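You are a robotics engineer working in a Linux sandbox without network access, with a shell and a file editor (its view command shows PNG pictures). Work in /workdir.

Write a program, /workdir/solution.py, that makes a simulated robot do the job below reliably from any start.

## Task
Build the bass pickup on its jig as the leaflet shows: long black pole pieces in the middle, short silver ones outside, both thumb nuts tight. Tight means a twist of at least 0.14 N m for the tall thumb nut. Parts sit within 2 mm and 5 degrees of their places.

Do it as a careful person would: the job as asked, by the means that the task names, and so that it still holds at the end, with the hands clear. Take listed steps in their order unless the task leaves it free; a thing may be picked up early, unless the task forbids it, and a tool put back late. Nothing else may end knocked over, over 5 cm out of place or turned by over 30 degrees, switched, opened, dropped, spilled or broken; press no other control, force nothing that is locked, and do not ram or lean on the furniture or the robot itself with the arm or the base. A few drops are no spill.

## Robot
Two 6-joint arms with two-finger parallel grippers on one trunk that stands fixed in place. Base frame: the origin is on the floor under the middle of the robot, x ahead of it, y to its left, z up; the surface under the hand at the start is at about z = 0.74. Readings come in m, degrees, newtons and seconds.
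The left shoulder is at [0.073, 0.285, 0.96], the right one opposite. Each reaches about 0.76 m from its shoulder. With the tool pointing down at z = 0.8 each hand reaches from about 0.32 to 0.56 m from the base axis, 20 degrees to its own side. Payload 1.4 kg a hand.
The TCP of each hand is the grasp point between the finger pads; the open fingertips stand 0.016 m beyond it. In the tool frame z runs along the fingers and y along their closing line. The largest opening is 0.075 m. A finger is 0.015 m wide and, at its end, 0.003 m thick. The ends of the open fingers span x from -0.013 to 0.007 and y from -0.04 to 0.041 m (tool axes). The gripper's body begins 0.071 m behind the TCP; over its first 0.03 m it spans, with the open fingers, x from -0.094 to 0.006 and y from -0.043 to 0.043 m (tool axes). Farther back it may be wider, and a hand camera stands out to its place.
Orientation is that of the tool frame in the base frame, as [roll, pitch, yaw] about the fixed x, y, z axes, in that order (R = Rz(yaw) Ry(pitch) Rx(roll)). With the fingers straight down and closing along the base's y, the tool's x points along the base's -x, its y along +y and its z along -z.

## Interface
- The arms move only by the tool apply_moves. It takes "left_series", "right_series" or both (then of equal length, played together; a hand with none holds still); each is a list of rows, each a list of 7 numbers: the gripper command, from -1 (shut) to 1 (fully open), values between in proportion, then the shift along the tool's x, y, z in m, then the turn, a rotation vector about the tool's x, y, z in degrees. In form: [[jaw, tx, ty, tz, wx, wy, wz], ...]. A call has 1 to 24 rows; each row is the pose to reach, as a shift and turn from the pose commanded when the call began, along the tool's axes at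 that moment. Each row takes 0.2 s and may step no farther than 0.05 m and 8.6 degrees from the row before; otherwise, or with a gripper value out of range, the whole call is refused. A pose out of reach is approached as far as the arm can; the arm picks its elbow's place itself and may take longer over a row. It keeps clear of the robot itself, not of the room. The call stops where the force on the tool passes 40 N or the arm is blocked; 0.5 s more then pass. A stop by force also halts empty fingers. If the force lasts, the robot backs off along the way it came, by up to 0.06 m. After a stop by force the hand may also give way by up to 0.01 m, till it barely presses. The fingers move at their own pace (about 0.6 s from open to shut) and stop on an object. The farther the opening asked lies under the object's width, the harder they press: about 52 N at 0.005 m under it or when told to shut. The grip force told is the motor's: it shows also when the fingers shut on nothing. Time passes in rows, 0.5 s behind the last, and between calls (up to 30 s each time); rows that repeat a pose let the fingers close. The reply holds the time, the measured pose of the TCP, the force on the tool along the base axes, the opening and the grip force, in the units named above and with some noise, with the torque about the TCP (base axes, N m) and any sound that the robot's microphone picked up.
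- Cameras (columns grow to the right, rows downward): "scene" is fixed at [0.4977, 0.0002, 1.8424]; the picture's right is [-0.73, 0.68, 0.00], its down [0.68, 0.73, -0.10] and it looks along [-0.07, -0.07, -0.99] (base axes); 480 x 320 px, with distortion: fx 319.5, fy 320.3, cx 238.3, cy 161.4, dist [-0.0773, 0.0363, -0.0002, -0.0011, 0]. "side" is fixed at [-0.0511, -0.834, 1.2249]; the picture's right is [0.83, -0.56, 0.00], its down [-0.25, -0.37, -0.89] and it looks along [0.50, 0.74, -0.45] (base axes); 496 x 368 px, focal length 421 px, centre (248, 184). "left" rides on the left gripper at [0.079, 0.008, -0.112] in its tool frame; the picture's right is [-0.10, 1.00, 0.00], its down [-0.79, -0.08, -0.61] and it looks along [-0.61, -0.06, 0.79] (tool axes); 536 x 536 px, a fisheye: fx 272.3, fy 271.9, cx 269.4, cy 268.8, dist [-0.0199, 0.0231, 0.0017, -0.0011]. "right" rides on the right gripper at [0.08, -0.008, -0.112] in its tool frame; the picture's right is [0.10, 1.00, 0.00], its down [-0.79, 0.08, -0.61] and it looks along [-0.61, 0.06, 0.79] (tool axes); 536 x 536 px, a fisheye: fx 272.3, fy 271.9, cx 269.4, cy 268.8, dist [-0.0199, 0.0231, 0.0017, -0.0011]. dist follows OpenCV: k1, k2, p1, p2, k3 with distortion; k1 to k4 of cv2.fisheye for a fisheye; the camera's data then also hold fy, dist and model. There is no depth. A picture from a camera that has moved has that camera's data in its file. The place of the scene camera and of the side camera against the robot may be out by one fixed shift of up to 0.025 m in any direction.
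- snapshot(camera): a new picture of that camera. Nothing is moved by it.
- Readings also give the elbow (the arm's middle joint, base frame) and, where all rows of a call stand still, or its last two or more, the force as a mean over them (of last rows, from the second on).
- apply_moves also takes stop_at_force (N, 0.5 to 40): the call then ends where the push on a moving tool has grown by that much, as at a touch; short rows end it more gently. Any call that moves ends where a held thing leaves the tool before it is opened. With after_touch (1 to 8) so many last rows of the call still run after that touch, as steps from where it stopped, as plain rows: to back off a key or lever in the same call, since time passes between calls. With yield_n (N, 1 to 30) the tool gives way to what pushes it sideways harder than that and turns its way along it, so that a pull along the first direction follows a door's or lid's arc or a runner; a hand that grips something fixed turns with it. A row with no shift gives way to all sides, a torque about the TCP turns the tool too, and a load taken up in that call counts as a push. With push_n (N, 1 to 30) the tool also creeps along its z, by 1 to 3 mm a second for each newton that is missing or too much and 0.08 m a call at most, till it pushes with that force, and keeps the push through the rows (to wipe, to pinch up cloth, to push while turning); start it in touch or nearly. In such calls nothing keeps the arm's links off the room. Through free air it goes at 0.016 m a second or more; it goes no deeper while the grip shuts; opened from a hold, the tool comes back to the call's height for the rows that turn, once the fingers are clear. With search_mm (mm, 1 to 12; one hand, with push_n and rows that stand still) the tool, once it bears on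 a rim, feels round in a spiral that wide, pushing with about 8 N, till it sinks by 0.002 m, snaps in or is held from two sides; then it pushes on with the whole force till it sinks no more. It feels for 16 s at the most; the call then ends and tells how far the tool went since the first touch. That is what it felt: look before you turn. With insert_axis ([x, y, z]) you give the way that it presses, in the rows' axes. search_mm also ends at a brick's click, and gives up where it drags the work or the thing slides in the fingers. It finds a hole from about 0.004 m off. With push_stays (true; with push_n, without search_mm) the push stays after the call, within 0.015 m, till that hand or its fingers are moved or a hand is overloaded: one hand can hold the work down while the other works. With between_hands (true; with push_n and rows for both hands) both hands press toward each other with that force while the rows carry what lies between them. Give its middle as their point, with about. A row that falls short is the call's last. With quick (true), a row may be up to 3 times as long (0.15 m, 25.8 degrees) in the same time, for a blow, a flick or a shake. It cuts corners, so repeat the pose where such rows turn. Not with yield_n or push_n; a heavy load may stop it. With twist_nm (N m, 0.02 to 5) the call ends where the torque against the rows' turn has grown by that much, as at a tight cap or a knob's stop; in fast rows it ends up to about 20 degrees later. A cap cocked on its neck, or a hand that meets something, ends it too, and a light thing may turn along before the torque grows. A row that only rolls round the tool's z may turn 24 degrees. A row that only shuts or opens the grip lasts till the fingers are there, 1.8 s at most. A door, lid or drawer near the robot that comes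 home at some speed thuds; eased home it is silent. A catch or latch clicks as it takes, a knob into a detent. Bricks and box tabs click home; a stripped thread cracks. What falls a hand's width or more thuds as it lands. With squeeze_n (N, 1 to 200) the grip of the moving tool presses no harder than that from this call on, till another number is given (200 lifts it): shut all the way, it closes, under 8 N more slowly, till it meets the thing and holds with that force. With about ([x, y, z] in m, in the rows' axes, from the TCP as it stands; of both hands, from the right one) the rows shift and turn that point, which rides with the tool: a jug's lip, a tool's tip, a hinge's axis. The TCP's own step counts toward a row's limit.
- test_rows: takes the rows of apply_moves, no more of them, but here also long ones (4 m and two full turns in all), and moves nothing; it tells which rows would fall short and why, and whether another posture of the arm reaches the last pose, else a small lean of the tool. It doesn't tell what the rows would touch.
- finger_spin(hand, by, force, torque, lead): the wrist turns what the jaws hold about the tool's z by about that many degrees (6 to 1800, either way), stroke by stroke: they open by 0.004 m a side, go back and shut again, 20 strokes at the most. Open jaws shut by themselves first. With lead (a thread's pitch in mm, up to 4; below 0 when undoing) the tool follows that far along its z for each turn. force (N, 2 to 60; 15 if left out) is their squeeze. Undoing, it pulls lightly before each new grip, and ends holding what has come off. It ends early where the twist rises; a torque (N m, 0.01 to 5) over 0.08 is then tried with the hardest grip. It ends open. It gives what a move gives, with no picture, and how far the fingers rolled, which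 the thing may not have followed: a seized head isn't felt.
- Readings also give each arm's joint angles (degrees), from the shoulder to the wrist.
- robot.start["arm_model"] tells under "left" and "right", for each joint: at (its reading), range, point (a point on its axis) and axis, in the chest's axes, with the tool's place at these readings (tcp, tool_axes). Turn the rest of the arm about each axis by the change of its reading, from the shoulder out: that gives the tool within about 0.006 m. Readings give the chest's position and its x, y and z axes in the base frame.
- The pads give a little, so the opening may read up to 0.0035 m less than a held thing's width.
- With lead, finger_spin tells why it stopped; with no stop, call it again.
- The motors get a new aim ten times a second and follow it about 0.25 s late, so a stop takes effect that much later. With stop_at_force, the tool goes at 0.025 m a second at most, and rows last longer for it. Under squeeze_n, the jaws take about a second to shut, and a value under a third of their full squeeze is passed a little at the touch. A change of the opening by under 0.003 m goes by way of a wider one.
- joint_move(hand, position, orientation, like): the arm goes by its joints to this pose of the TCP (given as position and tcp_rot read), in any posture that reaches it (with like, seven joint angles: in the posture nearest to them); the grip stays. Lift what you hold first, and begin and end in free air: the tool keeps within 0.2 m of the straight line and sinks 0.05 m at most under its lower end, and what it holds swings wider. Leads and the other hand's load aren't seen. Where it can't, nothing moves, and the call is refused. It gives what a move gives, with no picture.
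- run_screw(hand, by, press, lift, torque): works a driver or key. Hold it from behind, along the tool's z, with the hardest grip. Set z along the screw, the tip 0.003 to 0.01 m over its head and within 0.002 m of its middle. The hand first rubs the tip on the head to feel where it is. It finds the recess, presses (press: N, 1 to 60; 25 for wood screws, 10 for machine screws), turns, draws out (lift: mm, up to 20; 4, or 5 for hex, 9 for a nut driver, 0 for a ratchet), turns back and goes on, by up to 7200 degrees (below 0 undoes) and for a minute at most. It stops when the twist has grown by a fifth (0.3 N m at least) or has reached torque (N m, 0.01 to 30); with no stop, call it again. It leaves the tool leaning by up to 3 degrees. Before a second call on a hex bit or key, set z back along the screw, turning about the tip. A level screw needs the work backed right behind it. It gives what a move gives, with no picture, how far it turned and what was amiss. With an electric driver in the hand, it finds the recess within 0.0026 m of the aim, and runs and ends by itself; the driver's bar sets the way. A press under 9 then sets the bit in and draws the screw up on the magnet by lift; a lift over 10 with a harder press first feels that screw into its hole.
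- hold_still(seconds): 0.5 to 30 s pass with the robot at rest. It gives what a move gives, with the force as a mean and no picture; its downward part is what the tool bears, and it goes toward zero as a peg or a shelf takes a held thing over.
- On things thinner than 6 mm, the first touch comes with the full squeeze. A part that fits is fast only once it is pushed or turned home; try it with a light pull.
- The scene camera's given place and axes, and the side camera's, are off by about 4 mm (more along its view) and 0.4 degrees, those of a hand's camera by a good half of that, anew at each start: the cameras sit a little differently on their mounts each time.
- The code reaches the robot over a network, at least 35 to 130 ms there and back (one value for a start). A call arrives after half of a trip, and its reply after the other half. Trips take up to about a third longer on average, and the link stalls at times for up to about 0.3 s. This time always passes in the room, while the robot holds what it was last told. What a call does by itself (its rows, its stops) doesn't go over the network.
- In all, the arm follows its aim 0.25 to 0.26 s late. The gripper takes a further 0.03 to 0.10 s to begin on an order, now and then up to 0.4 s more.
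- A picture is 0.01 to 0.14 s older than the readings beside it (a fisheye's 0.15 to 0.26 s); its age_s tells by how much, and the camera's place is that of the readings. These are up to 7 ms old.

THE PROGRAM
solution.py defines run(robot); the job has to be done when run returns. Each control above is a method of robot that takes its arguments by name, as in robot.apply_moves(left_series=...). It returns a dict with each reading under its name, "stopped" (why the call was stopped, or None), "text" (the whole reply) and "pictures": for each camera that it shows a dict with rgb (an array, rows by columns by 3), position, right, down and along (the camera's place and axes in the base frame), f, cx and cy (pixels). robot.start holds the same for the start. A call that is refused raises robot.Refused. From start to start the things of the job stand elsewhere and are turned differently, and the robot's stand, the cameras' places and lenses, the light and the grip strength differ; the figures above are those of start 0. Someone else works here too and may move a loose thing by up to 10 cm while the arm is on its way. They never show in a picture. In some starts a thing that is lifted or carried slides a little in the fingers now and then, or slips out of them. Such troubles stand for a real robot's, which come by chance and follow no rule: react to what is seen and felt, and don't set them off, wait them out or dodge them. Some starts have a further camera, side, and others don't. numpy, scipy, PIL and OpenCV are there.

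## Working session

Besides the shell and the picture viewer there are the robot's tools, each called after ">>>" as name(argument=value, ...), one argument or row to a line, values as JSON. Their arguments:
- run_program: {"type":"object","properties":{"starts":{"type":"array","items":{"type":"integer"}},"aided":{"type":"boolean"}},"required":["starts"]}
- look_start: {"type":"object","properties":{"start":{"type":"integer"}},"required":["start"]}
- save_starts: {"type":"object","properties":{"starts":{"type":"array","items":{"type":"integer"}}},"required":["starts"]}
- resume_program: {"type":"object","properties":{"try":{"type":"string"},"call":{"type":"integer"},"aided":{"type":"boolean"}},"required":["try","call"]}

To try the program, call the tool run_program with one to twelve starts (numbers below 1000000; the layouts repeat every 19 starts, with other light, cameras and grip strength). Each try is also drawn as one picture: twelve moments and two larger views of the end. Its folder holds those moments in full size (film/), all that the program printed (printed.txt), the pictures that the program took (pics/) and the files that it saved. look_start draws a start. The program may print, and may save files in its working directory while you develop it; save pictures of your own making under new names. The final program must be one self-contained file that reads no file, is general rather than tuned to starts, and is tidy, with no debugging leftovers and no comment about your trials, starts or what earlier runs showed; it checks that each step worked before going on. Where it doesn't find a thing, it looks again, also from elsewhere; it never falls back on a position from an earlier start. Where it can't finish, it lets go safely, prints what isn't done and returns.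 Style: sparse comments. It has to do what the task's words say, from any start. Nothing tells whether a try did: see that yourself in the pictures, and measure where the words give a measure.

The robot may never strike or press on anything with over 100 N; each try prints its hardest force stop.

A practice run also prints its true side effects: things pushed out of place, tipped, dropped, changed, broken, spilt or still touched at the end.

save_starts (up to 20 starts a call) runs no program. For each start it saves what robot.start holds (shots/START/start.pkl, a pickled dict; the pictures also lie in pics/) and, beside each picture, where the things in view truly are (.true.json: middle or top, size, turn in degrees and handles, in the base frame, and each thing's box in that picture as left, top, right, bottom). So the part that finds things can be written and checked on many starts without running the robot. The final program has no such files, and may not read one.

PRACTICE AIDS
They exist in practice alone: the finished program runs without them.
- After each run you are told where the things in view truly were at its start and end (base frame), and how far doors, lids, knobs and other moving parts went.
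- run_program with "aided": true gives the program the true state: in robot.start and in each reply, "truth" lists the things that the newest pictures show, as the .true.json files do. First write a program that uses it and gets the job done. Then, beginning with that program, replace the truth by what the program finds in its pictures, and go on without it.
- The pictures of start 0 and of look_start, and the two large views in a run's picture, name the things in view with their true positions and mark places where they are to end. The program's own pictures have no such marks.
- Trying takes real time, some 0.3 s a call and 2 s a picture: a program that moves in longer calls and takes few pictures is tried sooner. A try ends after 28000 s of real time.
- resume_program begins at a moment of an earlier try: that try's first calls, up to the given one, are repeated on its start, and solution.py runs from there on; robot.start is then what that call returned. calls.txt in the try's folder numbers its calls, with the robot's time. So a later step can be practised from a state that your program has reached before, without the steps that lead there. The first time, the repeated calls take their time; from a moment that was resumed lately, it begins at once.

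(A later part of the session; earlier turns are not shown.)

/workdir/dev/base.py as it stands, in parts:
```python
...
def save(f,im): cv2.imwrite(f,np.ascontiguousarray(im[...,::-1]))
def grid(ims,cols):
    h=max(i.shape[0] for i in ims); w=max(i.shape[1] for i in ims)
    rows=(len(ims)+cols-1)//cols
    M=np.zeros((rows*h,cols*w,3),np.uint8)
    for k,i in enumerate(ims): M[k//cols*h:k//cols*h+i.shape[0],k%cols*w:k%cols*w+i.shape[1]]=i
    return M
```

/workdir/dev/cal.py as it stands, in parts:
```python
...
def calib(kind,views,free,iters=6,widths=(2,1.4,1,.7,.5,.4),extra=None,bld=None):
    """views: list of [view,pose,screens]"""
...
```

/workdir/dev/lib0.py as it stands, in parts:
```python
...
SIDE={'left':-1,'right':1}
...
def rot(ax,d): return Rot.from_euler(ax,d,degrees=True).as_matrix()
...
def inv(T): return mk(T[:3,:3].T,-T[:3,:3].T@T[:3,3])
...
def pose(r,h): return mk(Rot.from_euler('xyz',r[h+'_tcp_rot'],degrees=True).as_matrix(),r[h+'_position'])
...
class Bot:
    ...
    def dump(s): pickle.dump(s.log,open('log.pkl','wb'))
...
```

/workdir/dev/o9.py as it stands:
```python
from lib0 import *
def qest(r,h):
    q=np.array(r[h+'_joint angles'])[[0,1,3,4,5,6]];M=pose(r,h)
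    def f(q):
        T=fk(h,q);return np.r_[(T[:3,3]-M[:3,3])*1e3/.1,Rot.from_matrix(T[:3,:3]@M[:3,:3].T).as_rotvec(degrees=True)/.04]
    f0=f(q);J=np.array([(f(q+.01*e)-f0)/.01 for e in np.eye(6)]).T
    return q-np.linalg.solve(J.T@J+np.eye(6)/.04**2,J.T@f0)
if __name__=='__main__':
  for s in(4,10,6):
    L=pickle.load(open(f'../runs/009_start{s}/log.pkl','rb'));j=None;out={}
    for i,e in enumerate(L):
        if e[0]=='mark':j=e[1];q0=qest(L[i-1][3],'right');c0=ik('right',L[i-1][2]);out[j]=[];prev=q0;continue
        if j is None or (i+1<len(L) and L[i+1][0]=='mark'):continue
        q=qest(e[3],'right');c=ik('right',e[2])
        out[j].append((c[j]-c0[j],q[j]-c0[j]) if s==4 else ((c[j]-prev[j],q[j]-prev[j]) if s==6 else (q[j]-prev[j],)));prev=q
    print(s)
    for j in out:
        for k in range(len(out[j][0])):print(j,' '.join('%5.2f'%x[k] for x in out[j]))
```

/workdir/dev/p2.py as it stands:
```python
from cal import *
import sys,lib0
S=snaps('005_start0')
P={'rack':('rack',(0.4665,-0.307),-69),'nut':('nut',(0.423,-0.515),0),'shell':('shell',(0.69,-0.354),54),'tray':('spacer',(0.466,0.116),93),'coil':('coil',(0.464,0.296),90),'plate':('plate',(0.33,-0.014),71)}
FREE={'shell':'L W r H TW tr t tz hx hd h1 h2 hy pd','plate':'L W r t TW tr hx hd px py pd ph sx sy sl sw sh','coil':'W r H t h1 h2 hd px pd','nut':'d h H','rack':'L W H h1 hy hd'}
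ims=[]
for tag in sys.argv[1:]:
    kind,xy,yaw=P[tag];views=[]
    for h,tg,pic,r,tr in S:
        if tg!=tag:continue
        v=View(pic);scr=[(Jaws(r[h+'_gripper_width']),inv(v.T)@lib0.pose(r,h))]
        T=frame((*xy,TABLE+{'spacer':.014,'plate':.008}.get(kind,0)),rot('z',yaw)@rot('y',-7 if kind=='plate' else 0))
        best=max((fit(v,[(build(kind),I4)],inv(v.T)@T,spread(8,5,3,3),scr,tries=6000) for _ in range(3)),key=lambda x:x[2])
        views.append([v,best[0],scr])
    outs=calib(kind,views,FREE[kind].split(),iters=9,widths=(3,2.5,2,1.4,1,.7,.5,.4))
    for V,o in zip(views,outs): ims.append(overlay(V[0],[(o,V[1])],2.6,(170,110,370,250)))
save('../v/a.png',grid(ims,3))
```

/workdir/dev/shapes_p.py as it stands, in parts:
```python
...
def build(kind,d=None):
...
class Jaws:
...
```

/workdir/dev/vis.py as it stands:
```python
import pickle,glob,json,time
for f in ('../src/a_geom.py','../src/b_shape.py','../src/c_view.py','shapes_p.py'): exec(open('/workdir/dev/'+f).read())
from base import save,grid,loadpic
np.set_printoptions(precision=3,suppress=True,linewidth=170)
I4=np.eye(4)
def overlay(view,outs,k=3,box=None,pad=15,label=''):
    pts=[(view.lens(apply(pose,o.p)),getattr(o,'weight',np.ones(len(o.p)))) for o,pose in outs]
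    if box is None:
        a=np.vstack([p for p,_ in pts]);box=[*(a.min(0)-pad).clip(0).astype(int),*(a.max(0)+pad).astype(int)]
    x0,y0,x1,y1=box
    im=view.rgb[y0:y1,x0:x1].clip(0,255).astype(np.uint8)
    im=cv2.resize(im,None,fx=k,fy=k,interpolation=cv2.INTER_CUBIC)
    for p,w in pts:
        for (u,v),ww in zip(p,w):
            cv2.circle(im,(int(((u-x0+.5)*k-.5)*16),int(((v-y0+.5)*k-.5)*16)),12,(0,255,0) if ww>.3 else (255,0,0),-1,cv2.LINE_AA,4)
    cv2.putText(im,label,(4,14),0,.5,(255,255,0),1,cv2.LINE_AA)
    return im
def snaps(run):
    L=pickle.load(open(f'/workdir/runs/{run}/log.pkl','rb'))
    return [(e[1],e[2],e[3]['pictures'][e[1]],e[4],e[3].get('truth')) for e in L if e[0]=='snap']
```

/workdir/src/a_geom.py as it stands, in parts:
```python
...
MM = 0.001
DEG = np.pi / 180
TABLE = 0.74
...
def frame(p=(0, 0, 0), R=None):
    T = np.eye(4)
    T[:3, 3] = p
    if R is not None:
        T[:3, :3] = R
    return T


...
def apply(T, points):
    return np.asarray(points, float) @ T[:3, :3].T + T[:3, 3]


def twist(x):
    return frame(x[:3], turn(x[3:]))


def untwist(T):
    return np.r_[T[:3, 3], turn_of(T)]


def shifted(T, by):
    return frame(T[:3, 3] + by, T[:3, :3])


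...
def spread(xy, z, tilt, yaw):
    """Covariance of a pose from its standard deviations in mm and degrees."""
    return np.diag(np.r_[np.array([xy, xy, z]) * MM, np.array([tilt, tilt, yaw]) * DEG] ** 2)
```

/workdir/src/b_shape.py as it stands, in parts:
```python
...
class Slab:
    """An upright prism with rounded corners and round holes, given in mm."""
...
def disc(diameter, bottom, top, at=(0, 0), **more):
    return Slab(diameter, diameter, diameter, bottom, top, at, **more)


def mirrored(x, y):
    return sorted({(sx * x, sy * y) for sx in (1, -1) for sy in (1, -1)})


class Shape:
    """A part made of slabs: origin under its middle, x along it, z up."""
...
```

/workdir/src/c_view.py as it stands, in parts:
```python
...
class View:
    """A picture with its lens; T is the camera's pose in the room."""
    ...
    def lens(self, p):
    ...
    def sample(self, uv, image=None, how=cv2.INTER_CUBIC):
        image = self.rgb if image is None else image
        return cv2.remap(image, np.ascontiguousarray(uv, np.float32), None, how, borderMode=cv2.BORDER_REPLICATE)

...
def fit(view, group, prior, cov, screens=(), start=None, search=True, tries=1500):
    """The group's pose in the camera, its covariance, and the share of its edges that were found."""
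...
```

View /workdir/v/a.png

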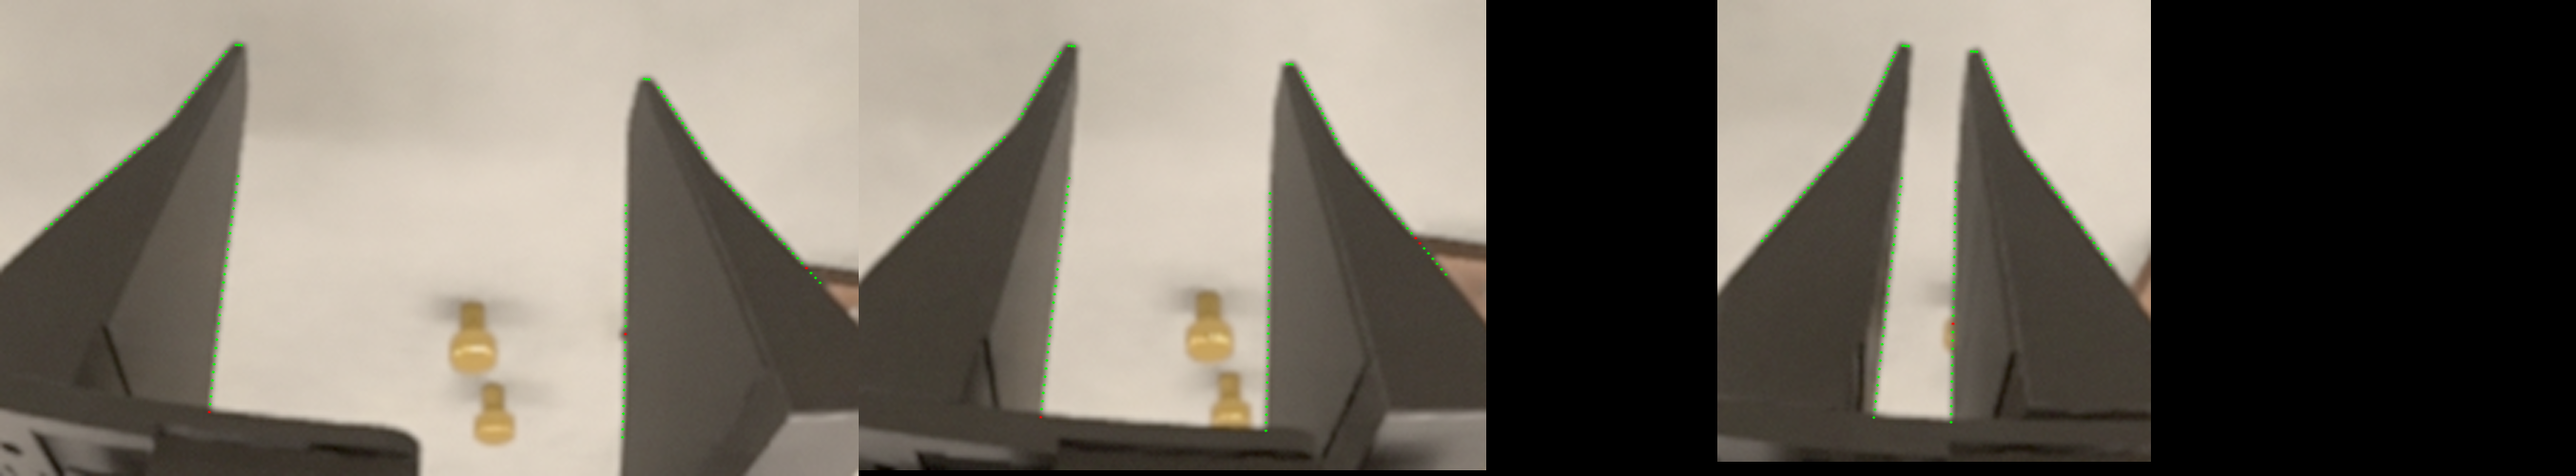

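```bash
cd /workdir/dev; sed -i "s/^DIM\['jaw'\]=.*/DIM['jaw']=dict(xf=6.5,xk=6.5,xc=6.45,zt=15.2,ty=2.6,ky=7.35,kz=-11.45,cy=20.2,cz=-42,bx=-10.84,bz=8,by=-.23,ex=-54.9,ez=-40,ey=2.78,y0=0,iy=1)/" shapes_p.py; cat > p1.py <<'E'
from vis import *
import sys
S=snaps('005_start0')
ims=[]
for h,tag,pic,r,tr in S:
    if tag in sys.argv[1:]:
        im=pic['rgb'][70:290,110:430];im=(255*(im/255)**.7).astype(np.uint8)
        ims.append(cv2.resize(im,None,fx=2,fy=2,interpolation=cv2.INTER_CUBIC))
save('../v/a.png',grid(ims[:2]+ims[3:],3))
E
python3 p1.py tray rack
```

```text
(no output)
```

View /workdir/v/a.png

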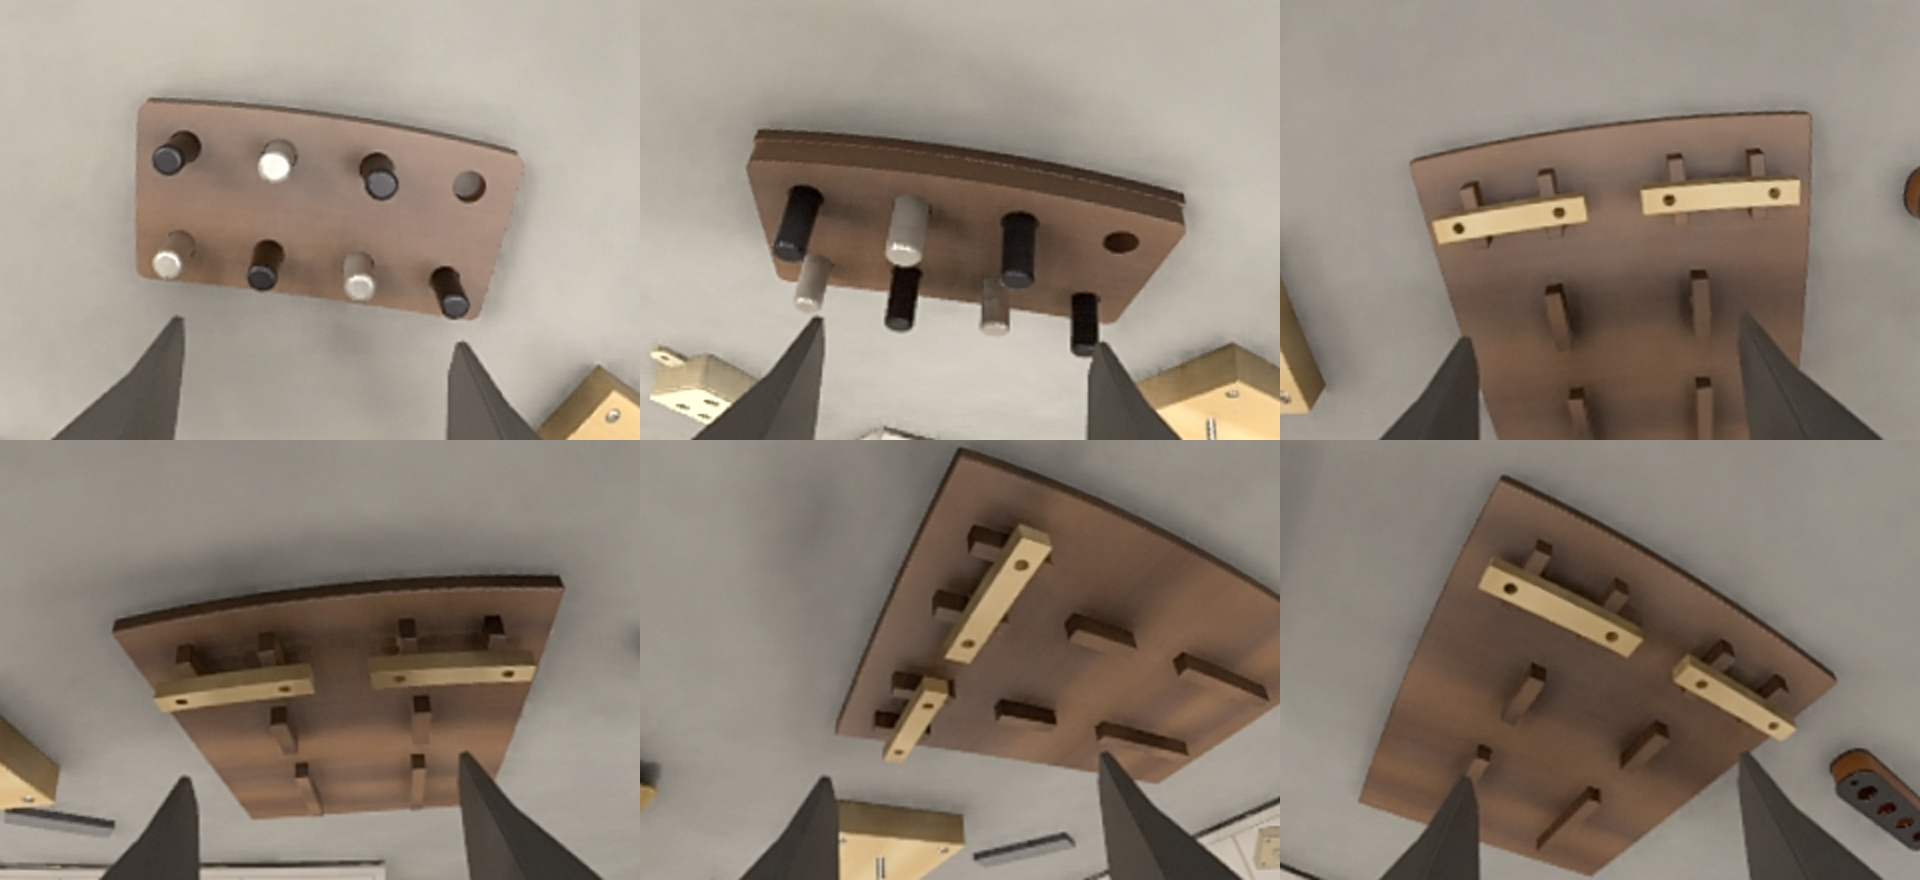

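```bash
cd /workdir/dev; cat > p3.py <<'E'
from cal import *
import lib0
S=snaps('005_start0')
views=[];ims=[]
DIM['sp2']=dict(L=48,W=8,H=6,hx=16,hd=3.6,dx=32.3)
def b2(d):
    d=type('D',(),d);return Shape([Slab(d.L,d.W,0,0,d.H,at=(s*d.dx,0),holes=[(s*d.dx+a[0],a[1],d.hd) for a in mirrored(d.hx,0)]) for s in(1,-1)],1.0)
for h,tg,pic,r,tr in S:
    if tg!='tray':continue
    v=View(pic);scr=[(Jaws(r[h+'_gripper_width']),inv(v.T)@lib0.pose(r,h))]
    T=frame((.464,.148,TABLE+.014),rot('z',93))
    best=max((fit(v,[(b2(DIM['sp2']),I4)],inv(v.T)@T,spread(8,5,3,3),scr,tries=6000) for _ in range(4)),key=lambda x:x[2]);print(best[2])
    views.append([v,best[0],scr])
outs=calib('sp2',views,'L W H hd dx'.split(),iters=9,widths=(3,2.5,2,1.4,1,.7,.5,.4),bld=b2)
for V,o in zip(views,outs): ims.append(overlay(V[0],[(o,V[1])],2.6))
v,P,_=views[0]
for z in(-8,0):
    X,Y=np.meshgrid(np.arange(-80,80,.25),np.arange(-160,30,.25));uv=v.lens(apply(P,np.stack([X,Y,0*X+z],-1)*MM))
    im=v.sample(uv).clip(0,255);im=(255*(im/255)**.6).astype(np.uint8);im[::40,::4]=255;im[::4,::40]=255;ims.append(im)
save('../v/a.png',grid(ims[-2:],2));save('../v/b.png',grid(ims[:-2],2))
DIM['rk']=dict(L=116,W=62,r=3,H=12,h1=15,h2=45,hy=17,pd=9.5,hl=33,hs=30,b=5)
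def b3(d):
    d=type('D',(),d);L=[Slab(d.L,d.W,d.r,d.b,d.H,rims='t'),Slab(d.L,d.W,d.r,0,d.b,rims='b')]
    for j,y in enumerate((-d.hy,d.hy)):
        for i,x in enumerate((-d.h2,-d.h1,d.h1,d.h2)):
            if (i,j)==EMPTY:continue
            L.append(disc(d.pd,d.H,d.hl if (i+j)%2==PAR else d.hs,(x,y)))
    return Shape(L,1.2)
import sys
EMPTY,PAR=(0,0),1
views=[]
for h,tg,pic,r,tr in S:
    if tg!='rack':continue
    v=View(pic);scr=[(Jaws(r[h+'_gripper_width']),inv(v.T)@lib0.pose(r,h))]
    T=frame((.4665,-.307,TABLE),rot('z',-69))
    best=max((fit(v,[(b3(DIM['rk']),I4)],inv(v.T)@T,spread(8,5,3,3),scr,tries=6000) for _ in range(4)),key=lambda x:x[2]);print(best[2])
    views.append([v,best[0],scr])
outs=calib('rk',views,'L W r H pd hl hs'.split(),iters=9,widths=(3,2.5,2,1.4,1,.7,.5,.4),bld=b3)
save('../v/b.png',grid(ims[:2]+[overlay(V[0],[(o,V[1])],2.6) for V,o in zip(views,outs)],3))
E
python3 p3.py; python3 p2.py nut; python3 p3.py >/dev/null
```

```text
0.699308628016909
0.6783683394854929
0.7866187792408942
0.7961064608380336
sp2 4 q 0.787 rms 0.191 L=47.90(0.06) W=7.92(0.02) H=5.81(0.03) hd=3.22(0.03) dx=32.49(0.04)
0.4692039494537682
0.40496361047145923
0.40878317636141276
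rk 3 q 0.689 rms 0.23 L=121.82(0.04) W=61.94(0.03) r=4.12(0.07) H=12.12(0.03) pd=8.89(0.01) hl=31.48(0.04) hs=28.85(0.04)
nut 2 q 0.713 rms 0.228 d=11.55(0.07) h=18.86(0.09) H=28.15(0.11)
```

View /workdir/v/a.png

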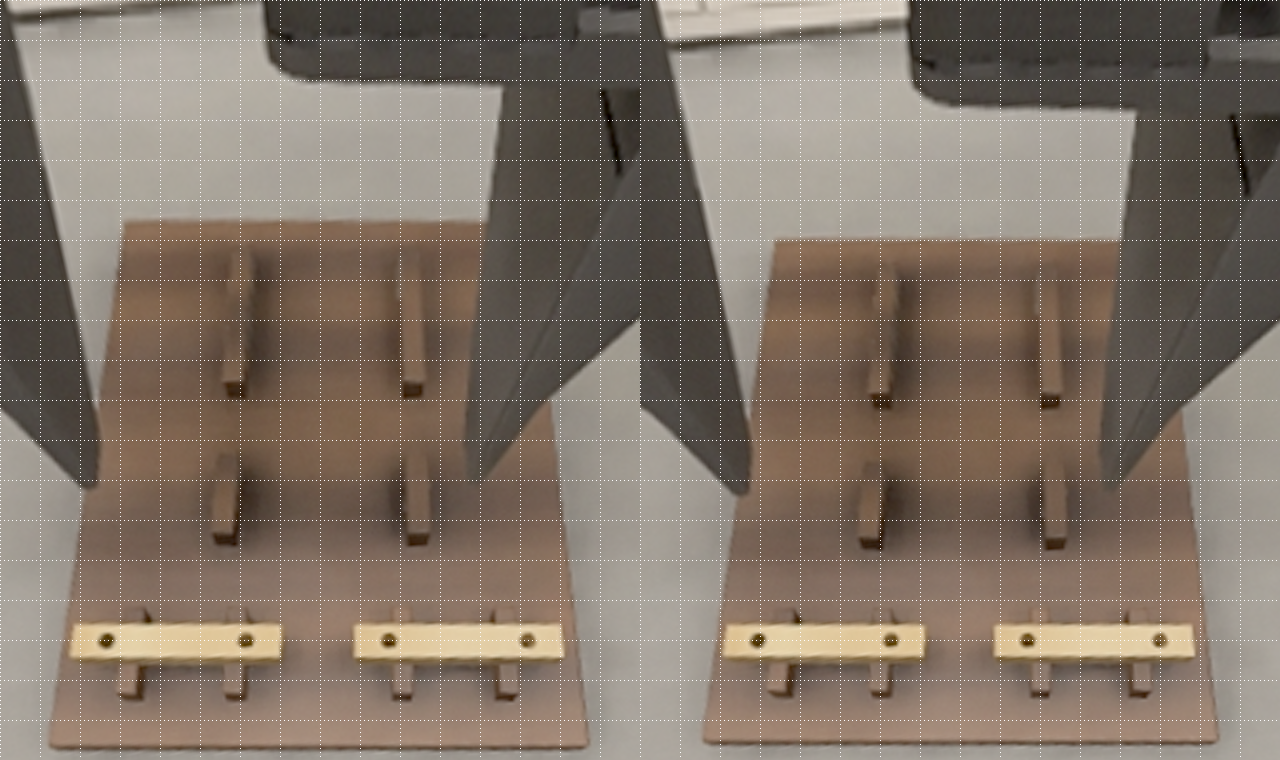

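View /workdir/v/b.png

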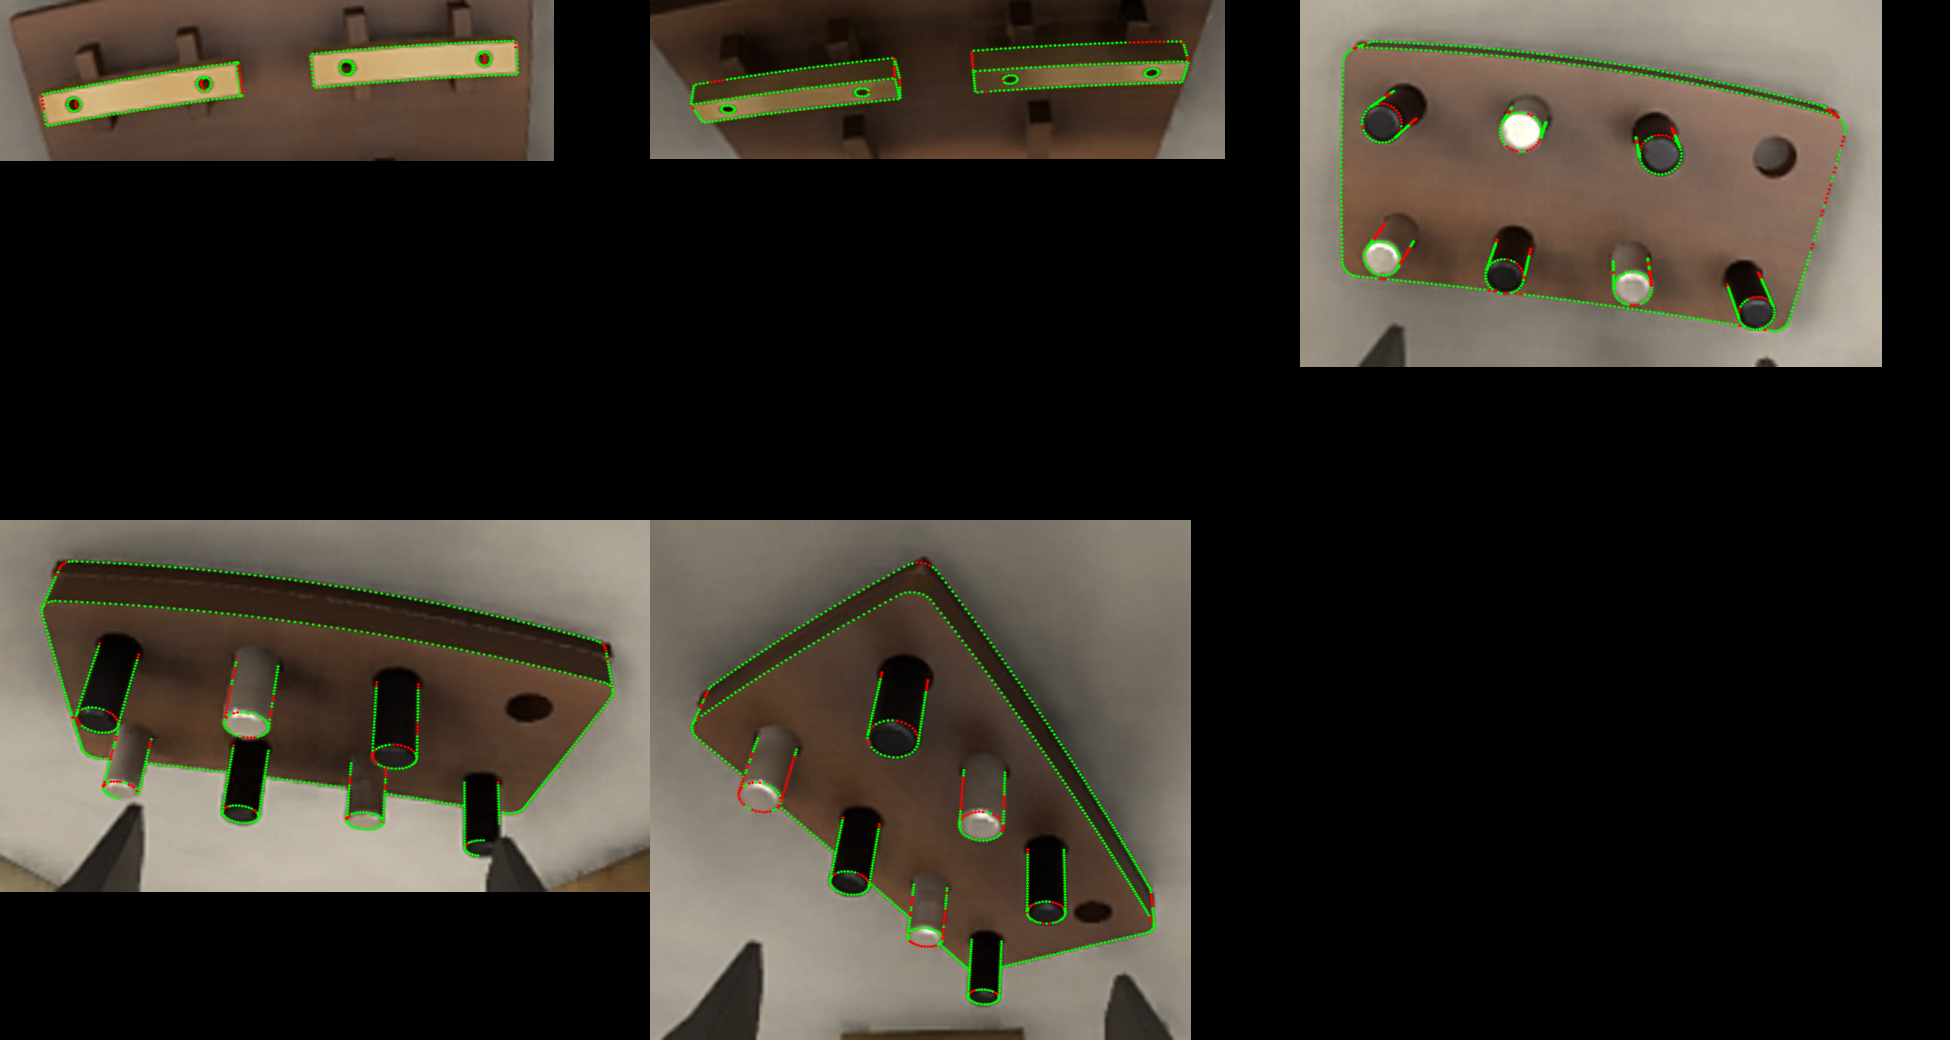

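```bash
cd /workdir/dev; cat > p4.py <<'E'
from cal import *
import lib0
from scipy.optimize import least_squares
S=[x for x in snaps('005_start0') if x[1]=='tray']
# hand-picked points in the 4th view (crop origin 110,70; x2; panel at 1280,440)
px=lambda a:(np.array(a,float)-[1280,440]+.5)/2-.5+[110,70]
corners=px([(1502,482),(1836,680),(1592,875),(1360,801)])
holes=px([(1510,588),(1611,636),(1702,684),(1774,726)])
h,tg,pic,r,tr=S[3];v=View(pic);T=frame((.464,.148,TABLE),rot('z',93));P0=inv(v.T)@T
def res(x):
    P=P0@twist(x[:6]);w,a,b=x[6:]
    pts=np.array([(-w,a,6),(w,a,6),(w,b,6),(-w,b,6),(-48.5,0,20),(-16.5,0,20),(16.5,0,20),(48.5,0,20)])*MM
    return (v.lens(apply(P,pts))-np.vstack([corners,holes])).ravel()
s=least_squares(res,np.r_[np.zeros(6),65,25,-130]);print(s.x,np.abs(s.fun).max());P=P0@twist(s.x[:6])
X,Y=np.meshgrid(np.arange(-80,80,.25),np.arange(-160,40,.25));uv=v.lens(apply(P,np.stack([X,Y,0*X+14],-1)*MM))
im=v.sample(uv).clip(0,255);im=(255*(im/255)**.6).astype(np.uint8);im[::40,::4]=255;im[::4,::40]=255;save('../v/a.png',im)
E
python3 p4.py
```

```text
[   0.0051    0.0017   -0.0024    0.0206   -0.0328    0.0002   63.4051   21.5159 -144.3035] 0.4436735220151604
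```

View /workdir/v/a.png

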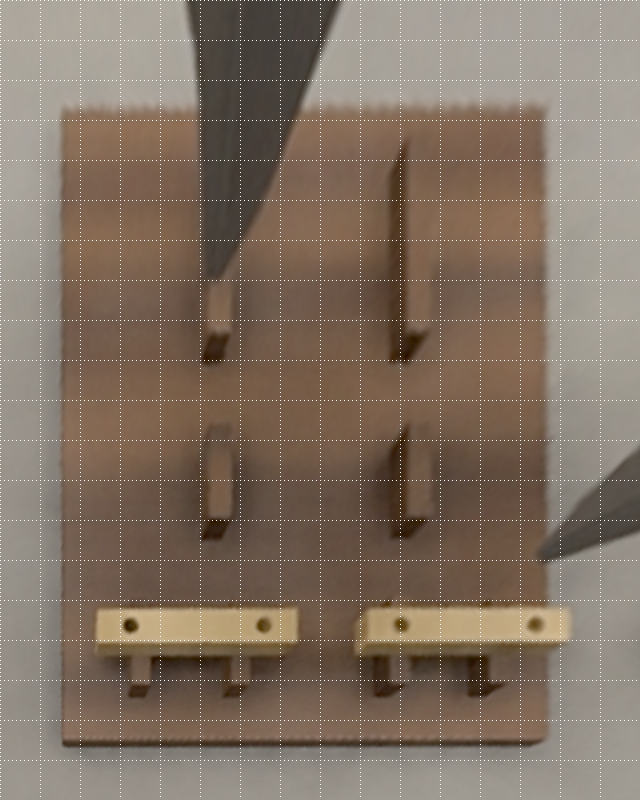

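```bash
cd /workdir/dev; cat >> p4.py <<'E'
DIM['tr']=dict(w=63.4,a=21.5,b=-144.3,H=6,x1=20.5,x2=44.5,l1=22,w1=5,x3=25,y3=-42.5,l3=24,w3=6,x4=25,y4=-100,l4=46)
def b2(d):
    d=type('D',(),d)
    L=[Slab(2*d.w,d.a-d.b,0,0,d.H,(0,(d.a+d.b)/2))]+[Slab(48,8,0,14,20,at=(s*32.5,0),holes=[(s*32.5+a[0],a[1],3.3) for a in mirrored(16,0)]) for s in(1,-1)]
    L+=[Slab(d.w1,d.l1,0,d.H,14,a) for a in mirrored(d.x1,0)+mirrored(d.x2,0)]
    L+=[Slab(d.w3,d.l3,0,d.H,14,(s*d.x3,d.y3)) for s in(1,-1)]+[Slab(d.w3,d.l4,0,d.H,14,(s*d.x4,d.y4)) for s in(1,-1)]
    return Shape(L,1.5)
views=[];Tw=v.T@P
for h,tg,pic,r,tr in S:
    v=View(pic);scr=[(Jaws(r[h+'_gripper_width']),inv(v.T)@lib0.pose(r,h))]
    best=max((fit(v,[(b2(DIM['tr']),I4)],inv(v.T)@Tw,spread(8,5,3,3),scr,tries=6000) for _ in range(4)),key=lambda x:x[2]);print(best[2])
    views.append([v,best[0],scr])
outs=calib('tr',views,list(DIM['tr']),iters=9,widths=(3,2.5,2,1.4,1,.7,.5,.4),bld=b2)
E
python3 p4.py
```

```text
[   0.0051    0.0017   -0.0024    0.0206   -0.0328    0.0002   63.4051   21.5159 -144.3035] 0.4436735220151604
0.5471908207857888
0.5138204606085488
0.5874610331962111
0.5714839785303953
tr 4 q 0.687 rms 0.221 w=64.99(0.03) a=21.60(0.02) b=-148.89(0.12) H=5.35(0.02) x1=19.97(0.02) x2=45.06(0.03) l1=21.71(0.04) w1=4.65(0.03) x3=25.04(0.02) y3=-42.96(0.04) l3=23.57(0.07) w3=5.73(0.02) x4=25.04(0.02) y4=-103.31(0.08) l4=49.84(0.12)
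```

```bash
cd /workdir/dev; cat > p5.py <<'E'
from cal import *
import lib0
from o9 import qest
J={'007_start4':(0.450,-0.032),'007_start10':(0.504,0.024),'007_start6':(0.457,0.128)}
sh=build('jig');out=[]
COV=np.diag(np.r_[[2.3*MM]*3,[.15*DEG]*3]**2)
for run,xy in J.items():
    mount={};prev={}
    L=pickle.load(open(f'/workdir/runs/{run}/log.pkl','rb'));S=L[0][1]
    for h in SIDE:
        v=View(S['pictures'][h]);P=inv(v.T)@lib0.pose(S,h);A=np.eye(6);A[:3,3:]=np.cross(np.eye(3),inv(P)[:3,3])
        pose,_,q,o=fit(v,[(Jaws(S[h+'_gripper_width']),I4)],P,A@COV@A.T);mount[h]=inv(pose);print(run,h,round(q,2),untwist(inv(P)@pose)[:3]*1e3)
        prev[h]=[qest(S,h)]
    for e in L[1:]:
        if e[0]=='go': prev[e[1]].append(qest(e[3],e[1]));continue
        if e[0]!='snap' or e[2]!='jig':continue
        h=e[1];r=e[4];v=View(e[3]['pictures'][h]);T=frame((*xy,TABLE),rot('z',90));scr=[(Jaws(r[h+'_gripper_width']),inv(mount[h]))]
        pose,cov,q,o=max((fit(v,[(sh,I4)],inv(v.T)@T,spread(12,8,3,3),scr,tries=5000) for _ in range(3)),key=lambda x:x[2])
        if q<.5:print('bad',q);continue
        out.append((run,h,prev[h][-1],np.sign(prev[h][-1]-prev[h][-2])*(np.abs(prev[h][-1]-prev[h][-2])>.3),mount[h],pose,cov,q))
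pickle.dump(out,open('jigposes2.pkl','wb'))
E
python3 p5.py; cat > p6.py <<'E'
from vis import *
import lib0
from scipy.optimize import least_squares
D=pickle.load(open('jigposes2.pkl','rb'));print(np.round([d[-1] for d in D],2))
fk=lib0.fk
def lever(h,q):
    c=lambda q:apply(fk(h,q),[0,0,-.1])[2]
    return np.array([(c(q+.01*e)-c(q))/.01/DEG for e in np.eye(6)])
for mode in('d','dk','db','dkb','dkg','dkt','dkl'):
  print(mode)
  for run in('007_start4','007_start10','007_start6'):
    rows=[(h,q,s,C,P,cov,lever(h,q)) for r,h,q,s,C,P,cov,_ in D if r==run]
    h,q,s,C,P,*_=rows[0];J0=fk(h,q)@C@P
    def res(x):
        out=[];Jw=frame((*(J0[:2,3]+x[:2]*MM),TABLE),rot('z',90+x[2]));pr=[x[2]/.5]
        for h,q,s,C,P,cov,lv in rows:
            y=x[3:33] if h=='left' else x[33:]
            dq=y[:6]+y[6:12]*lv*('k' in mode)+y[12:18]*s*('b' in mode)+y[12:18]*(q-[0,30,80,70,90,0])*.02*('g' in mode)
            T=fk(h,q+dq)@twist(np.r_[y[18:21]*MM,y[21:24]*DEG])@C
            if 't' in mode:T=frame((.06,-.3*SIDE[h],.96))@twist(np.r_[y[24:27]*MM,y[27:30]*DEG])@frame((-.06,.3*SIDE[h],-.96))@T
            if 'l' in mode:T=shifted(T,(T[:3,3]-[.06,-.3*SIDE[h],.96])*y[24]*.002)
            e=untwist(inv(P)@inv(T)@Jw);out.append(np.r_[e[:3]/MM,e[3:]/DEG*3]/.3)
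        for y in(x[3:33],x[33:]):pr+=[*(y[:6]/3),*(y[6:12]/4),*y[12:18],*(y[18:21]/.4),*(y[21:24]/.25),*(y[24:27]/3),*y[27:]]
        return np.r_[np.concatenate(out),pr]
    s=least_squares(res,np.zeros(63),max_nfev=8);R=s.fun[:len(rows)*6].reshape(-1,6)/[1,1,1,3,3,3]*.3
    print(' ',run,(J0[:2,3]+s.x[:2]*MM).round(4),s.x[2].round(2),'rms',R.std(0).round(2))
    if mode in('dk','dkb','dkg'):
        for y in(s.x[3:33],s.x[33:]):print('     ',y[:6].round(1),y[6:12].round(1),y[12:18].round(2),y[18:24].round(2))
E
python3 p6.py
```

```text
007_start4 left 0.86 [ 2.791  -0.7701 -1.1228]
007_start4 right 0.91 [-3.1256  0.3299  1.4064]
007_start10 left 0.88 [-0.23   -0.7587  1.956 ]
007_start10 right 0.88 [ 0.4115 -1.4104 -3.5397]
007_start6 left 0.87 [ 2.8067 -1.9936 -2.0125]
007_start6 right 0.9 [-2.6972  0.2108 -0.7206]
[0.73 0.7  0.72 0.73 0.71 0.71 0.65 0.76 0.59 0.69 0.75 0.76 0.79 0.76 0.76 0.74 0.78 0.73 0.75 0.69 0.74 0.76 0.69 0.7  0.78 0.77 0.75 0.7  0.8  0.7  0.75
 0.8  0.75 0.73 0.69 0.78 0.62 0.62 0.63 0.62 0.81 0.74 0.73 0.73 0.73 0.68 0.7  0.67 0.7  0.74 0.68 0.73 0.66 0.7  0.7  0.72 0.78 0.77 0.82 0.81 0.71 0.74
 0.66 0.71 0.65 0.68 0.75 0.71 0.74 0.81 0.82 0.72 0.75 0.75 0.73 0.77 0.76 0.78 0.74 0.73 0.74 0.76 0.74 0.75]
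d
  007_start4 [ 0.4453 -0.0354] -0.91 rms [1.02 0.86 1.34 0.86 0.22 0.17]
  007_start10 [0.4977 0.0313] 1.58 rms [0.82 0.97 1.07 1.02 0.17 0.13]
  007_start6 [0.4494 0.1272] 1.24 rms [2.06 1.36 2.62 0.4  0.39 0.19]
dk
  007_start4 [ 0.4457 -0.0399] -1.34 rms [1.02 0.85 1.23 0.82 0.27 0.16]
      [ 0.1  1.7 -0.7 -0.1 -1.9 -3.3] [ 0.   3.  -2.  -3.2 -4.6 -1.1] [-0. -0. -0.  0.  0. -0.] [-0.44 -1.32  1.31 -0.53  0.5   0.42]
      [-1.4 -1.7  1.4  1.  -0.1 -0.3] [-0.  -2.6 -0.  -2.7 -7.2  2.5] [-0.  0. -0.  0.  0. -0.] [ 0.37  0.02  0.03  0.1   0.21 -0.01]
  007_start10 [0.4954 0.0336] 1.82 rms [0.81 0.96 0.97 0.99 0.16 0.13]
      [-2.3 -1.4 -0.3  2.2 -1.1  1.9] [-0.  -1.6 -7.2 10.8 -6.5  5.7] [-0. -0. -0.  0.  0. -0.] [ 0.41 -0.1  -0.43  0.22  0.41  0.02]
      [ 1.5 -1.4  0.3 -2.3 -0.9  0.5] [ 0.  -1.1 -4.1  1.1 -5.  -1.5] [0. 0. 0. 0. 0. 0.] [ 1.04  0.33 -0.12  0.1   0.44 -0.1 ]
  007_start6 [0.4516 0.1261] 1.06 rms [1.83 1.08 2.35 0.34 0.35 0.18]
      [-0.6  0.1 -0.9  0.7  1.1  0.2] [ 0.  -0.2 -2.6 -7.   1.   3.4] [ 0. -0. -0.  0. -0.  0.] [ 0.11  0.02  0.35 -0.17  0.38 -0.01]
      [ 0.8  0.3 -6.4 -4.  -0.5  1.6] [ -0.    4.8 -35.5  18.5  -4.5  -2.9] [-0. -0.  0. -0.  0.  0.] [ 2.1   1.09  0.91 -0.51  0.6  -0.31]
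db
  007_start4 [ 0.4459 -0.0351] -0.65 rms [0.76 0.71 1.28 0.79 0.2  0.16]
  007_start10 [0.4988 0.0311] 1.63 rms [0.59 0.53 1.14 0.98 0.19 0.13]
  007_start6 [0.4521 0.1297] 1.12 rms [1.77 1.35 2.26 0.29 0.34 0.11]
dkb
  007_start4 [ 0.4467 -0.0391] -1.02 rms [0.6  0.61 1.21 0.73 0.27 0.16]
      [ 0.   2.7 -3.1  0.1 -1.6 -3.1] [  0.    4.7 -10.2   3.3  -9.3   4.7] [-0.22  0.2   0.09 -0.17 -0.23  0.01] [-0.09 -1.17  0.82 -0.55  0.49  0.37]
      [-1.3 -0.9  1.   1.1 -0.1 -0.6] [ 0.  -1.6 -0.  -1.4 -8.7  3.2] [-0.14 -0.03 -0.04 -0.03 -0.07 -0.04] [ 0.47  0.04 -0.72  0.01  0.22 -0.02]
  007_start10 [0.4969 0.0337] 1.89 rms [0.53 0.62 0.99 0.94 0.18 0.12]
      [-2.4 -0.8 -1.   2.3 -1.1  1.8] [  0.   -0.9  -8.4  14.4 -14.    4.5] [-0.07  0.03  0.04 -0.13  0.13  0.09] [ 0.62  0.   -1.12  0.22  0.54 -0.01]
      [ 1.4 -1.   0.  -2.3 -0.9  0.3] [-0.  -0.9 -3.6  0.4 -9.3 -0.6] [-0.13 -0.05 -0.07 -0.04 -0.   -0.09] [ 0.9   0.3  -0.72  0.06  0.52 -0.09]
  007_start6 [0.4523 0.1267] 0.9 rms [1.59 1.14 2.16 0.29 0.34 0.12]
      [-0.7  0.3 -0.9  0.7  1.1  0. ] [ 0.  -0.3 -1.6 -5.2 -0.4  1.2] [-0.15 -0.08 -0.05 -0.12 -0.06 -0.02] [ 0.05 -0.01 -0.07 -0.14  0.37  0.  ]
      [ 0.9 -0.9 -3.7 -3.9 -0.4  1.7] [  0.    1.5 -23.6  18.1  -6.    4.1] [-0.13 -0.22 -0.07 -0.08 -0.11 -0.08] [ 1.54  0.75 -0.07 -0.47  0.6  -0.21]
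dkg
  007_start4 [ 0.4492 -0.045 ] -1.85 rms [0.98 0.88 1.1  0.76 0.34 0.17]
      [ 0.7  3.7 -6.   1.4 -1.9 -3.7] [  0.    4.8 -11.9  12.5  -2.7  -0.9] [-0.52  1.68  1.3  -0.22  0.19 -0.01] [-0.42 -1.21  1.06 -0.41  0.48  0.39]
      [-1.8 -0.1  0.5  1.1 -0.1 -0.6] [ 0.   1.2 -3.   2.7 -5.1  2.4] [-0.5   0.5  -0.14 -0.44 -0.54 -0.  ] [ 0.12  0.05 -0.12  0.03 -0.06 -0.02]
  007_start10 [0.4957 0.0348] 1.78 rms [0.87 0.84 0.99 0.92 0.16 0.15]
      [-3.2 -0.2 -1.7  1.2 -1.1  1.8] [ -0.    2.4 -16.1   6.8 -19.6   6.2] [ 1.15  0.23 -0.33  0.38  1.77 -0.09] [ 2.03 -0.34 -1.16  0.28  1.3   0.09]
      [ 2.1 -1.9  0.5 -2.1 -0.9  0.6] [ 0.  -3.7 -0.3  7.9 -1.7 -3.4] [-0.75 -0.8  -0.44 -0.95 -0.72  0.04] [ 0.22  0.46 -0.36  0.16  0.09 -0.13]
  007_start6 [0.4535 0.1298] 1.3 rms [1.76 1.05 2.28 0.27 0.26 0.17]
      [-1.  -0.5 -0.7  0.7  1.1 -0. ] [-0.  -2.7 -0.5 -6.1  1.1  2.8] [-0.48 -0.52 -0.08 -0.22 -0.22 -0.08] [ 0.07 -0.21 -0.06 -0.12  0.3   0.06]
      [ 1.2 -5.9 -2.5 -3.5 -0.6  1.5] [ -0.  -13.8 -12.2  31.2   5.9  -5.9] [-0.28 -3.27 -0.66 -2.04 -0.44  0.01] [ 0.4   0.93  0.59 -0.46  0.23 -0.27]
dkt
  007_start4 [ 0.446 -0.036] -0.79 rms [0.92 0.88 1.02 0.79 0.22 0.16]
  007_start10 [0.4958 0.028 ] 1.07 rms [0.86 0.97 0.91 0.94 0.19 0.13]
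  007_start6 [0.454  0.1256] 0.78 rms [1.8  1.05 2.33 0.32 0.33 0.18]
dkl
  007_start4 [ 0.4462 -0.0408] -1.42 rms [1.03 0.84 1.22 0.82 0.26 0.16]
  007_start10 [0.4948 0.0298] 1.49 rms [0.81 0.94 0.97 0.98 0.16 0.13]
  007_start6 [0.4529 0.1298] 1.39 rms [1.83 1.1  2.33 0.34 0.35 0.18]
```

```bash
cd /workdir/dev; python3 - <<'E'
s=open('p6.py').read()
s=s.replace("for mode in('d','dk','db','dkb','dkg','dkt','dkl'):","for mode in('d','dk','db','dkb'):")
s=s.replace("s=least_squares(res,np.zeros(63),max_nfev=8);R=s.fun[:len(rows)*6].reshape(-1,6)/[1,1,1,3,3,3]*.3","""s=least_squares(res,np.zeros(63),max_nfev=8,loss='soft_l1');R=s.fun[:len(rows)*6].reshape(-1,6)/[1,1,1,3,3,3]*.3
    bad=np.abs(R[:,3:]).max(1)>.8
    if mode=='d':print([(i,round([d for d in D if d[0]==run][i][-1],2),R[i].round(1)) for i in np.where(bad)[0]])
    rows=[r for r,b in zip(rows,bad) if not b]
    s=least_squares(res,s.x,max_nfev=8);R=s.fun[:len(rows)*6].reshape(-1,6)/[1,1,1,3,3,3]*.3""").replace("x[2]/.5","x[2]/3").replace("if mode in('dk','dkb','dkg')","if mode in('dkb',)")
open('p6.py','w').write(s)
E
python3 p6.py
```

```text
[0.73 0.7  0.72 0.73 0.71 0.71 0.65 0.76 0.59 0.69 0.75 0.76 0.79 0.76 0.76 0.74 0.78 0.73 0.75 0.69 0.74 0.76 0.69 0.7  0.78 0.77 0.75 0.7  0.8  0.7  0.75
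 0.8  0.75 0.73 0.69 0.78 0.62 0.62 0.63 0.62 0.81 0.74 0.73 0.73 0.73 0.68 0.7  0.67 0.7  0.74 0.68 0.73 0.66 0.7  0.7  0.72 0.78 0.77 0.82 0.81 0.71 0.74
 0.66 0.71 0.65 0.68 0.75 0.71 0.74 0.81 0.82 0.72 0.75 0.75 0.73 0.77 0.76 0.78 0.74 0.73 0.74 0.76 0.74 0.75]
d
[(np.int64(0), 0.73, array([-0.2, -1.4,  1.8, -0.8, -1.1, -0.1])), (np.int64(1), 0.7, array([ 0.4, -2.2,  1.2, -0.8, -0.8, -0.2])), (np.int64(8), 0.59, array([-2.7, -2.5,  6.6, -4.5, -0.2,  0.1])), (np.int64(13), 0.76, array([ 0.5, -2.3,  1.3, -0.8, -1. ,  0.3]))]
  007_start4 [ 0.4439 -0.0337] -0.53 rms [0.94 0.71 0.56 0.28 0.17 0.15]
[(np.int64(0), 0.8, array([ 0.7, -2.8,  1.2,  0.4, -1.6, -0. ])), (np.int64(1), 0.7, array([ 0.9, -2.9, -0.2,  0.4, -1.3, -0.1])), (np.int64(2), 0.75, array([-0.3, -0. , -2.9,  0.7, -0.8, -0.1])), (np.int64(4), 0.75, array([-2.1,  0.3, -4.3,  1. , -0.1, -0.3])), (np.int64(6), 0.69, array([-1.8, -2.2,  3.7,  0.8,  0.2,  0.1])), (np.int64(7), 0.78, array([ 0.4, -1.3,  0.3,  1.1, -0. , -0. ])), (np.int64(8), 0.62, array([-3.2,  0.6,  0.2,  1.6,  0.1, -0.2])), (np.int64(9), 0.62, array([ 0.3,  0. , -0.8,  2.1, -0. ,  0.2])), (np.int64(10), 0.63, array([-2.1, -0.9,  5.8,  3.9, -0.3, -0.1])), (np.int64(11), 0.62, array([-3.1,  1.7,  5.4,  5.6, -0.6, -0. ])), (np.int64(12), 0.81, array([-0.3, -2.8,  2.5,  0.5, -0.9,  0.3])), (np.int64(13), 0.74, array([ 0.3, -1.8, -1.7,  0.6, -1.1, -0. ])), (np.int64(14), 0.73, array([-0.5, -0. ,  0.6,  0. , -0.8,  0.1])), (np.int64(19), 0.67, array([-0.9,  0.5,  1.1, -0.9,  0.4,  0. ])), (np.int64(20), 0.7, array([-1.9, -0.7, -0.9, -1.6,  0.2, -0.2])), (np.int64(21), 0.74, array([-1.2, -1.9, -1.2, -1.3,  0.3, -0.1])), (np.int64(22), 0.68, array([-0.6, -3.8,  1.5, -2. , -0.2,  0. ])), (np.int64(23), 0.73, array([-2.6, -0.1,  0.5, -0.9,  0.2, -0.2]))]
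  007_start10 [0.5013 0.0287] 0.55 rms [0.4  0.42 0.45 0.14 0.08 0.13]
[(np.int64(11), 0.71, array([ 0. , -1.8,  0.7, -0.9,  0.3,  0.2])), (np.int64(14), 0.82, array([-0.8, -2.3,  5.5, -0.6, -1.3, -0.1])), (np.int64(16), 0.75, array([ 6.9, -5.4, 11.5, -1.4, -2. ,  0.1]))]
  007_start6 [0.452  0.1339] 1.9 rms [0.82 0.9  0.85 0.26 0.15 0.2 ]
dk
  007_start4 [ 0.4435 -0.037 ] -0.9 rms [0.86 0.72 0.41 0.27 0.14 0.14]
  007_start10 [0.4988 0.0312] 0.82 rms [0.32 0.29 0.23 0.17 0.06 0.14]
  007_start6 [0.4536 0.1318] 1.62 rms [0.77 0.67 0.61 0.22 0.12 0.19]
db
  007_start4 [ 0.445  -0.0347] -0.28 rms [0.45 0.44 0.35 0.19 0.13 0.14]
  007_start10 [0.5068 0.0215] 0.23 rms [0.44 0.23 0.52 0.13 0.11 0.09]
  007_start6 [0.4505 0.1259] 0.75 rms [0.29 0.57 0.33 0.22 0.11 0.08]
dkb
  007_start4 [ 0.4446 -0.0349] -0.31 rms [0.4  0.33 0.31 0.18 0.11 0.1 ]
      [ 0.1  0.2 -0.6  0.1 -1.2 -2.6] [-0.  -0.3 -3.2  0.8 -3.2  2.9] [-0.25 -0.1  -0.11 -0.12 -0.2  -0.15] [-0.1  -0.3  -0.11 -0.35 -0.02  0.11]
      [-0.8 -0.8  0.8  1.1 -0.1 -0.7] [-0.  -1.4 -0.4 -4.4 -7.2  2.8] [-0.14 -0.04 -0.04  0.03 -0.09 -0.07] [ 0.31  0.02 -0.54 -0.03  0.18 -0.01]Traceback (most recent call last):
  File "/workdir/dev/p6.py", line 29, in <module>
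    s=least_squares(res,s.x,max_nfev=8);R=s.fun[:len(rows)*6].reshape(-1,6)/[1,1,1,3,3,3]*.3
    return func(*args, **kwargs)
    vector_fun = VectorFunction(
        fun_wrapped,
    ...<6 lines>...
        workers=workers
    )
    self._update_fun()
    ~~~~~~~~~~~~~~~~^^
    self.f = self.fun_wrapped(xp_copy(self.x))
             ~~~~~~~~~~~~~~~~^^^^^^^^^^^^^^^^^
    return np.atleast_1d(self.fun(x))
                         ~~~~~~~~^^^
    return self.f(x, *self.args, **self.kwargs)
           ~~~~~~^^^^^^^^^^^^^^^^^^^^^^^^^^^^^^
  File "/workdir/dev/p6.py", line 24, in res
    return np.r_[np.concatenate(out),pr]
                 ~~~~~~~~~~~~~~^^^^^
ValueError: need at least one array to concatenate
```

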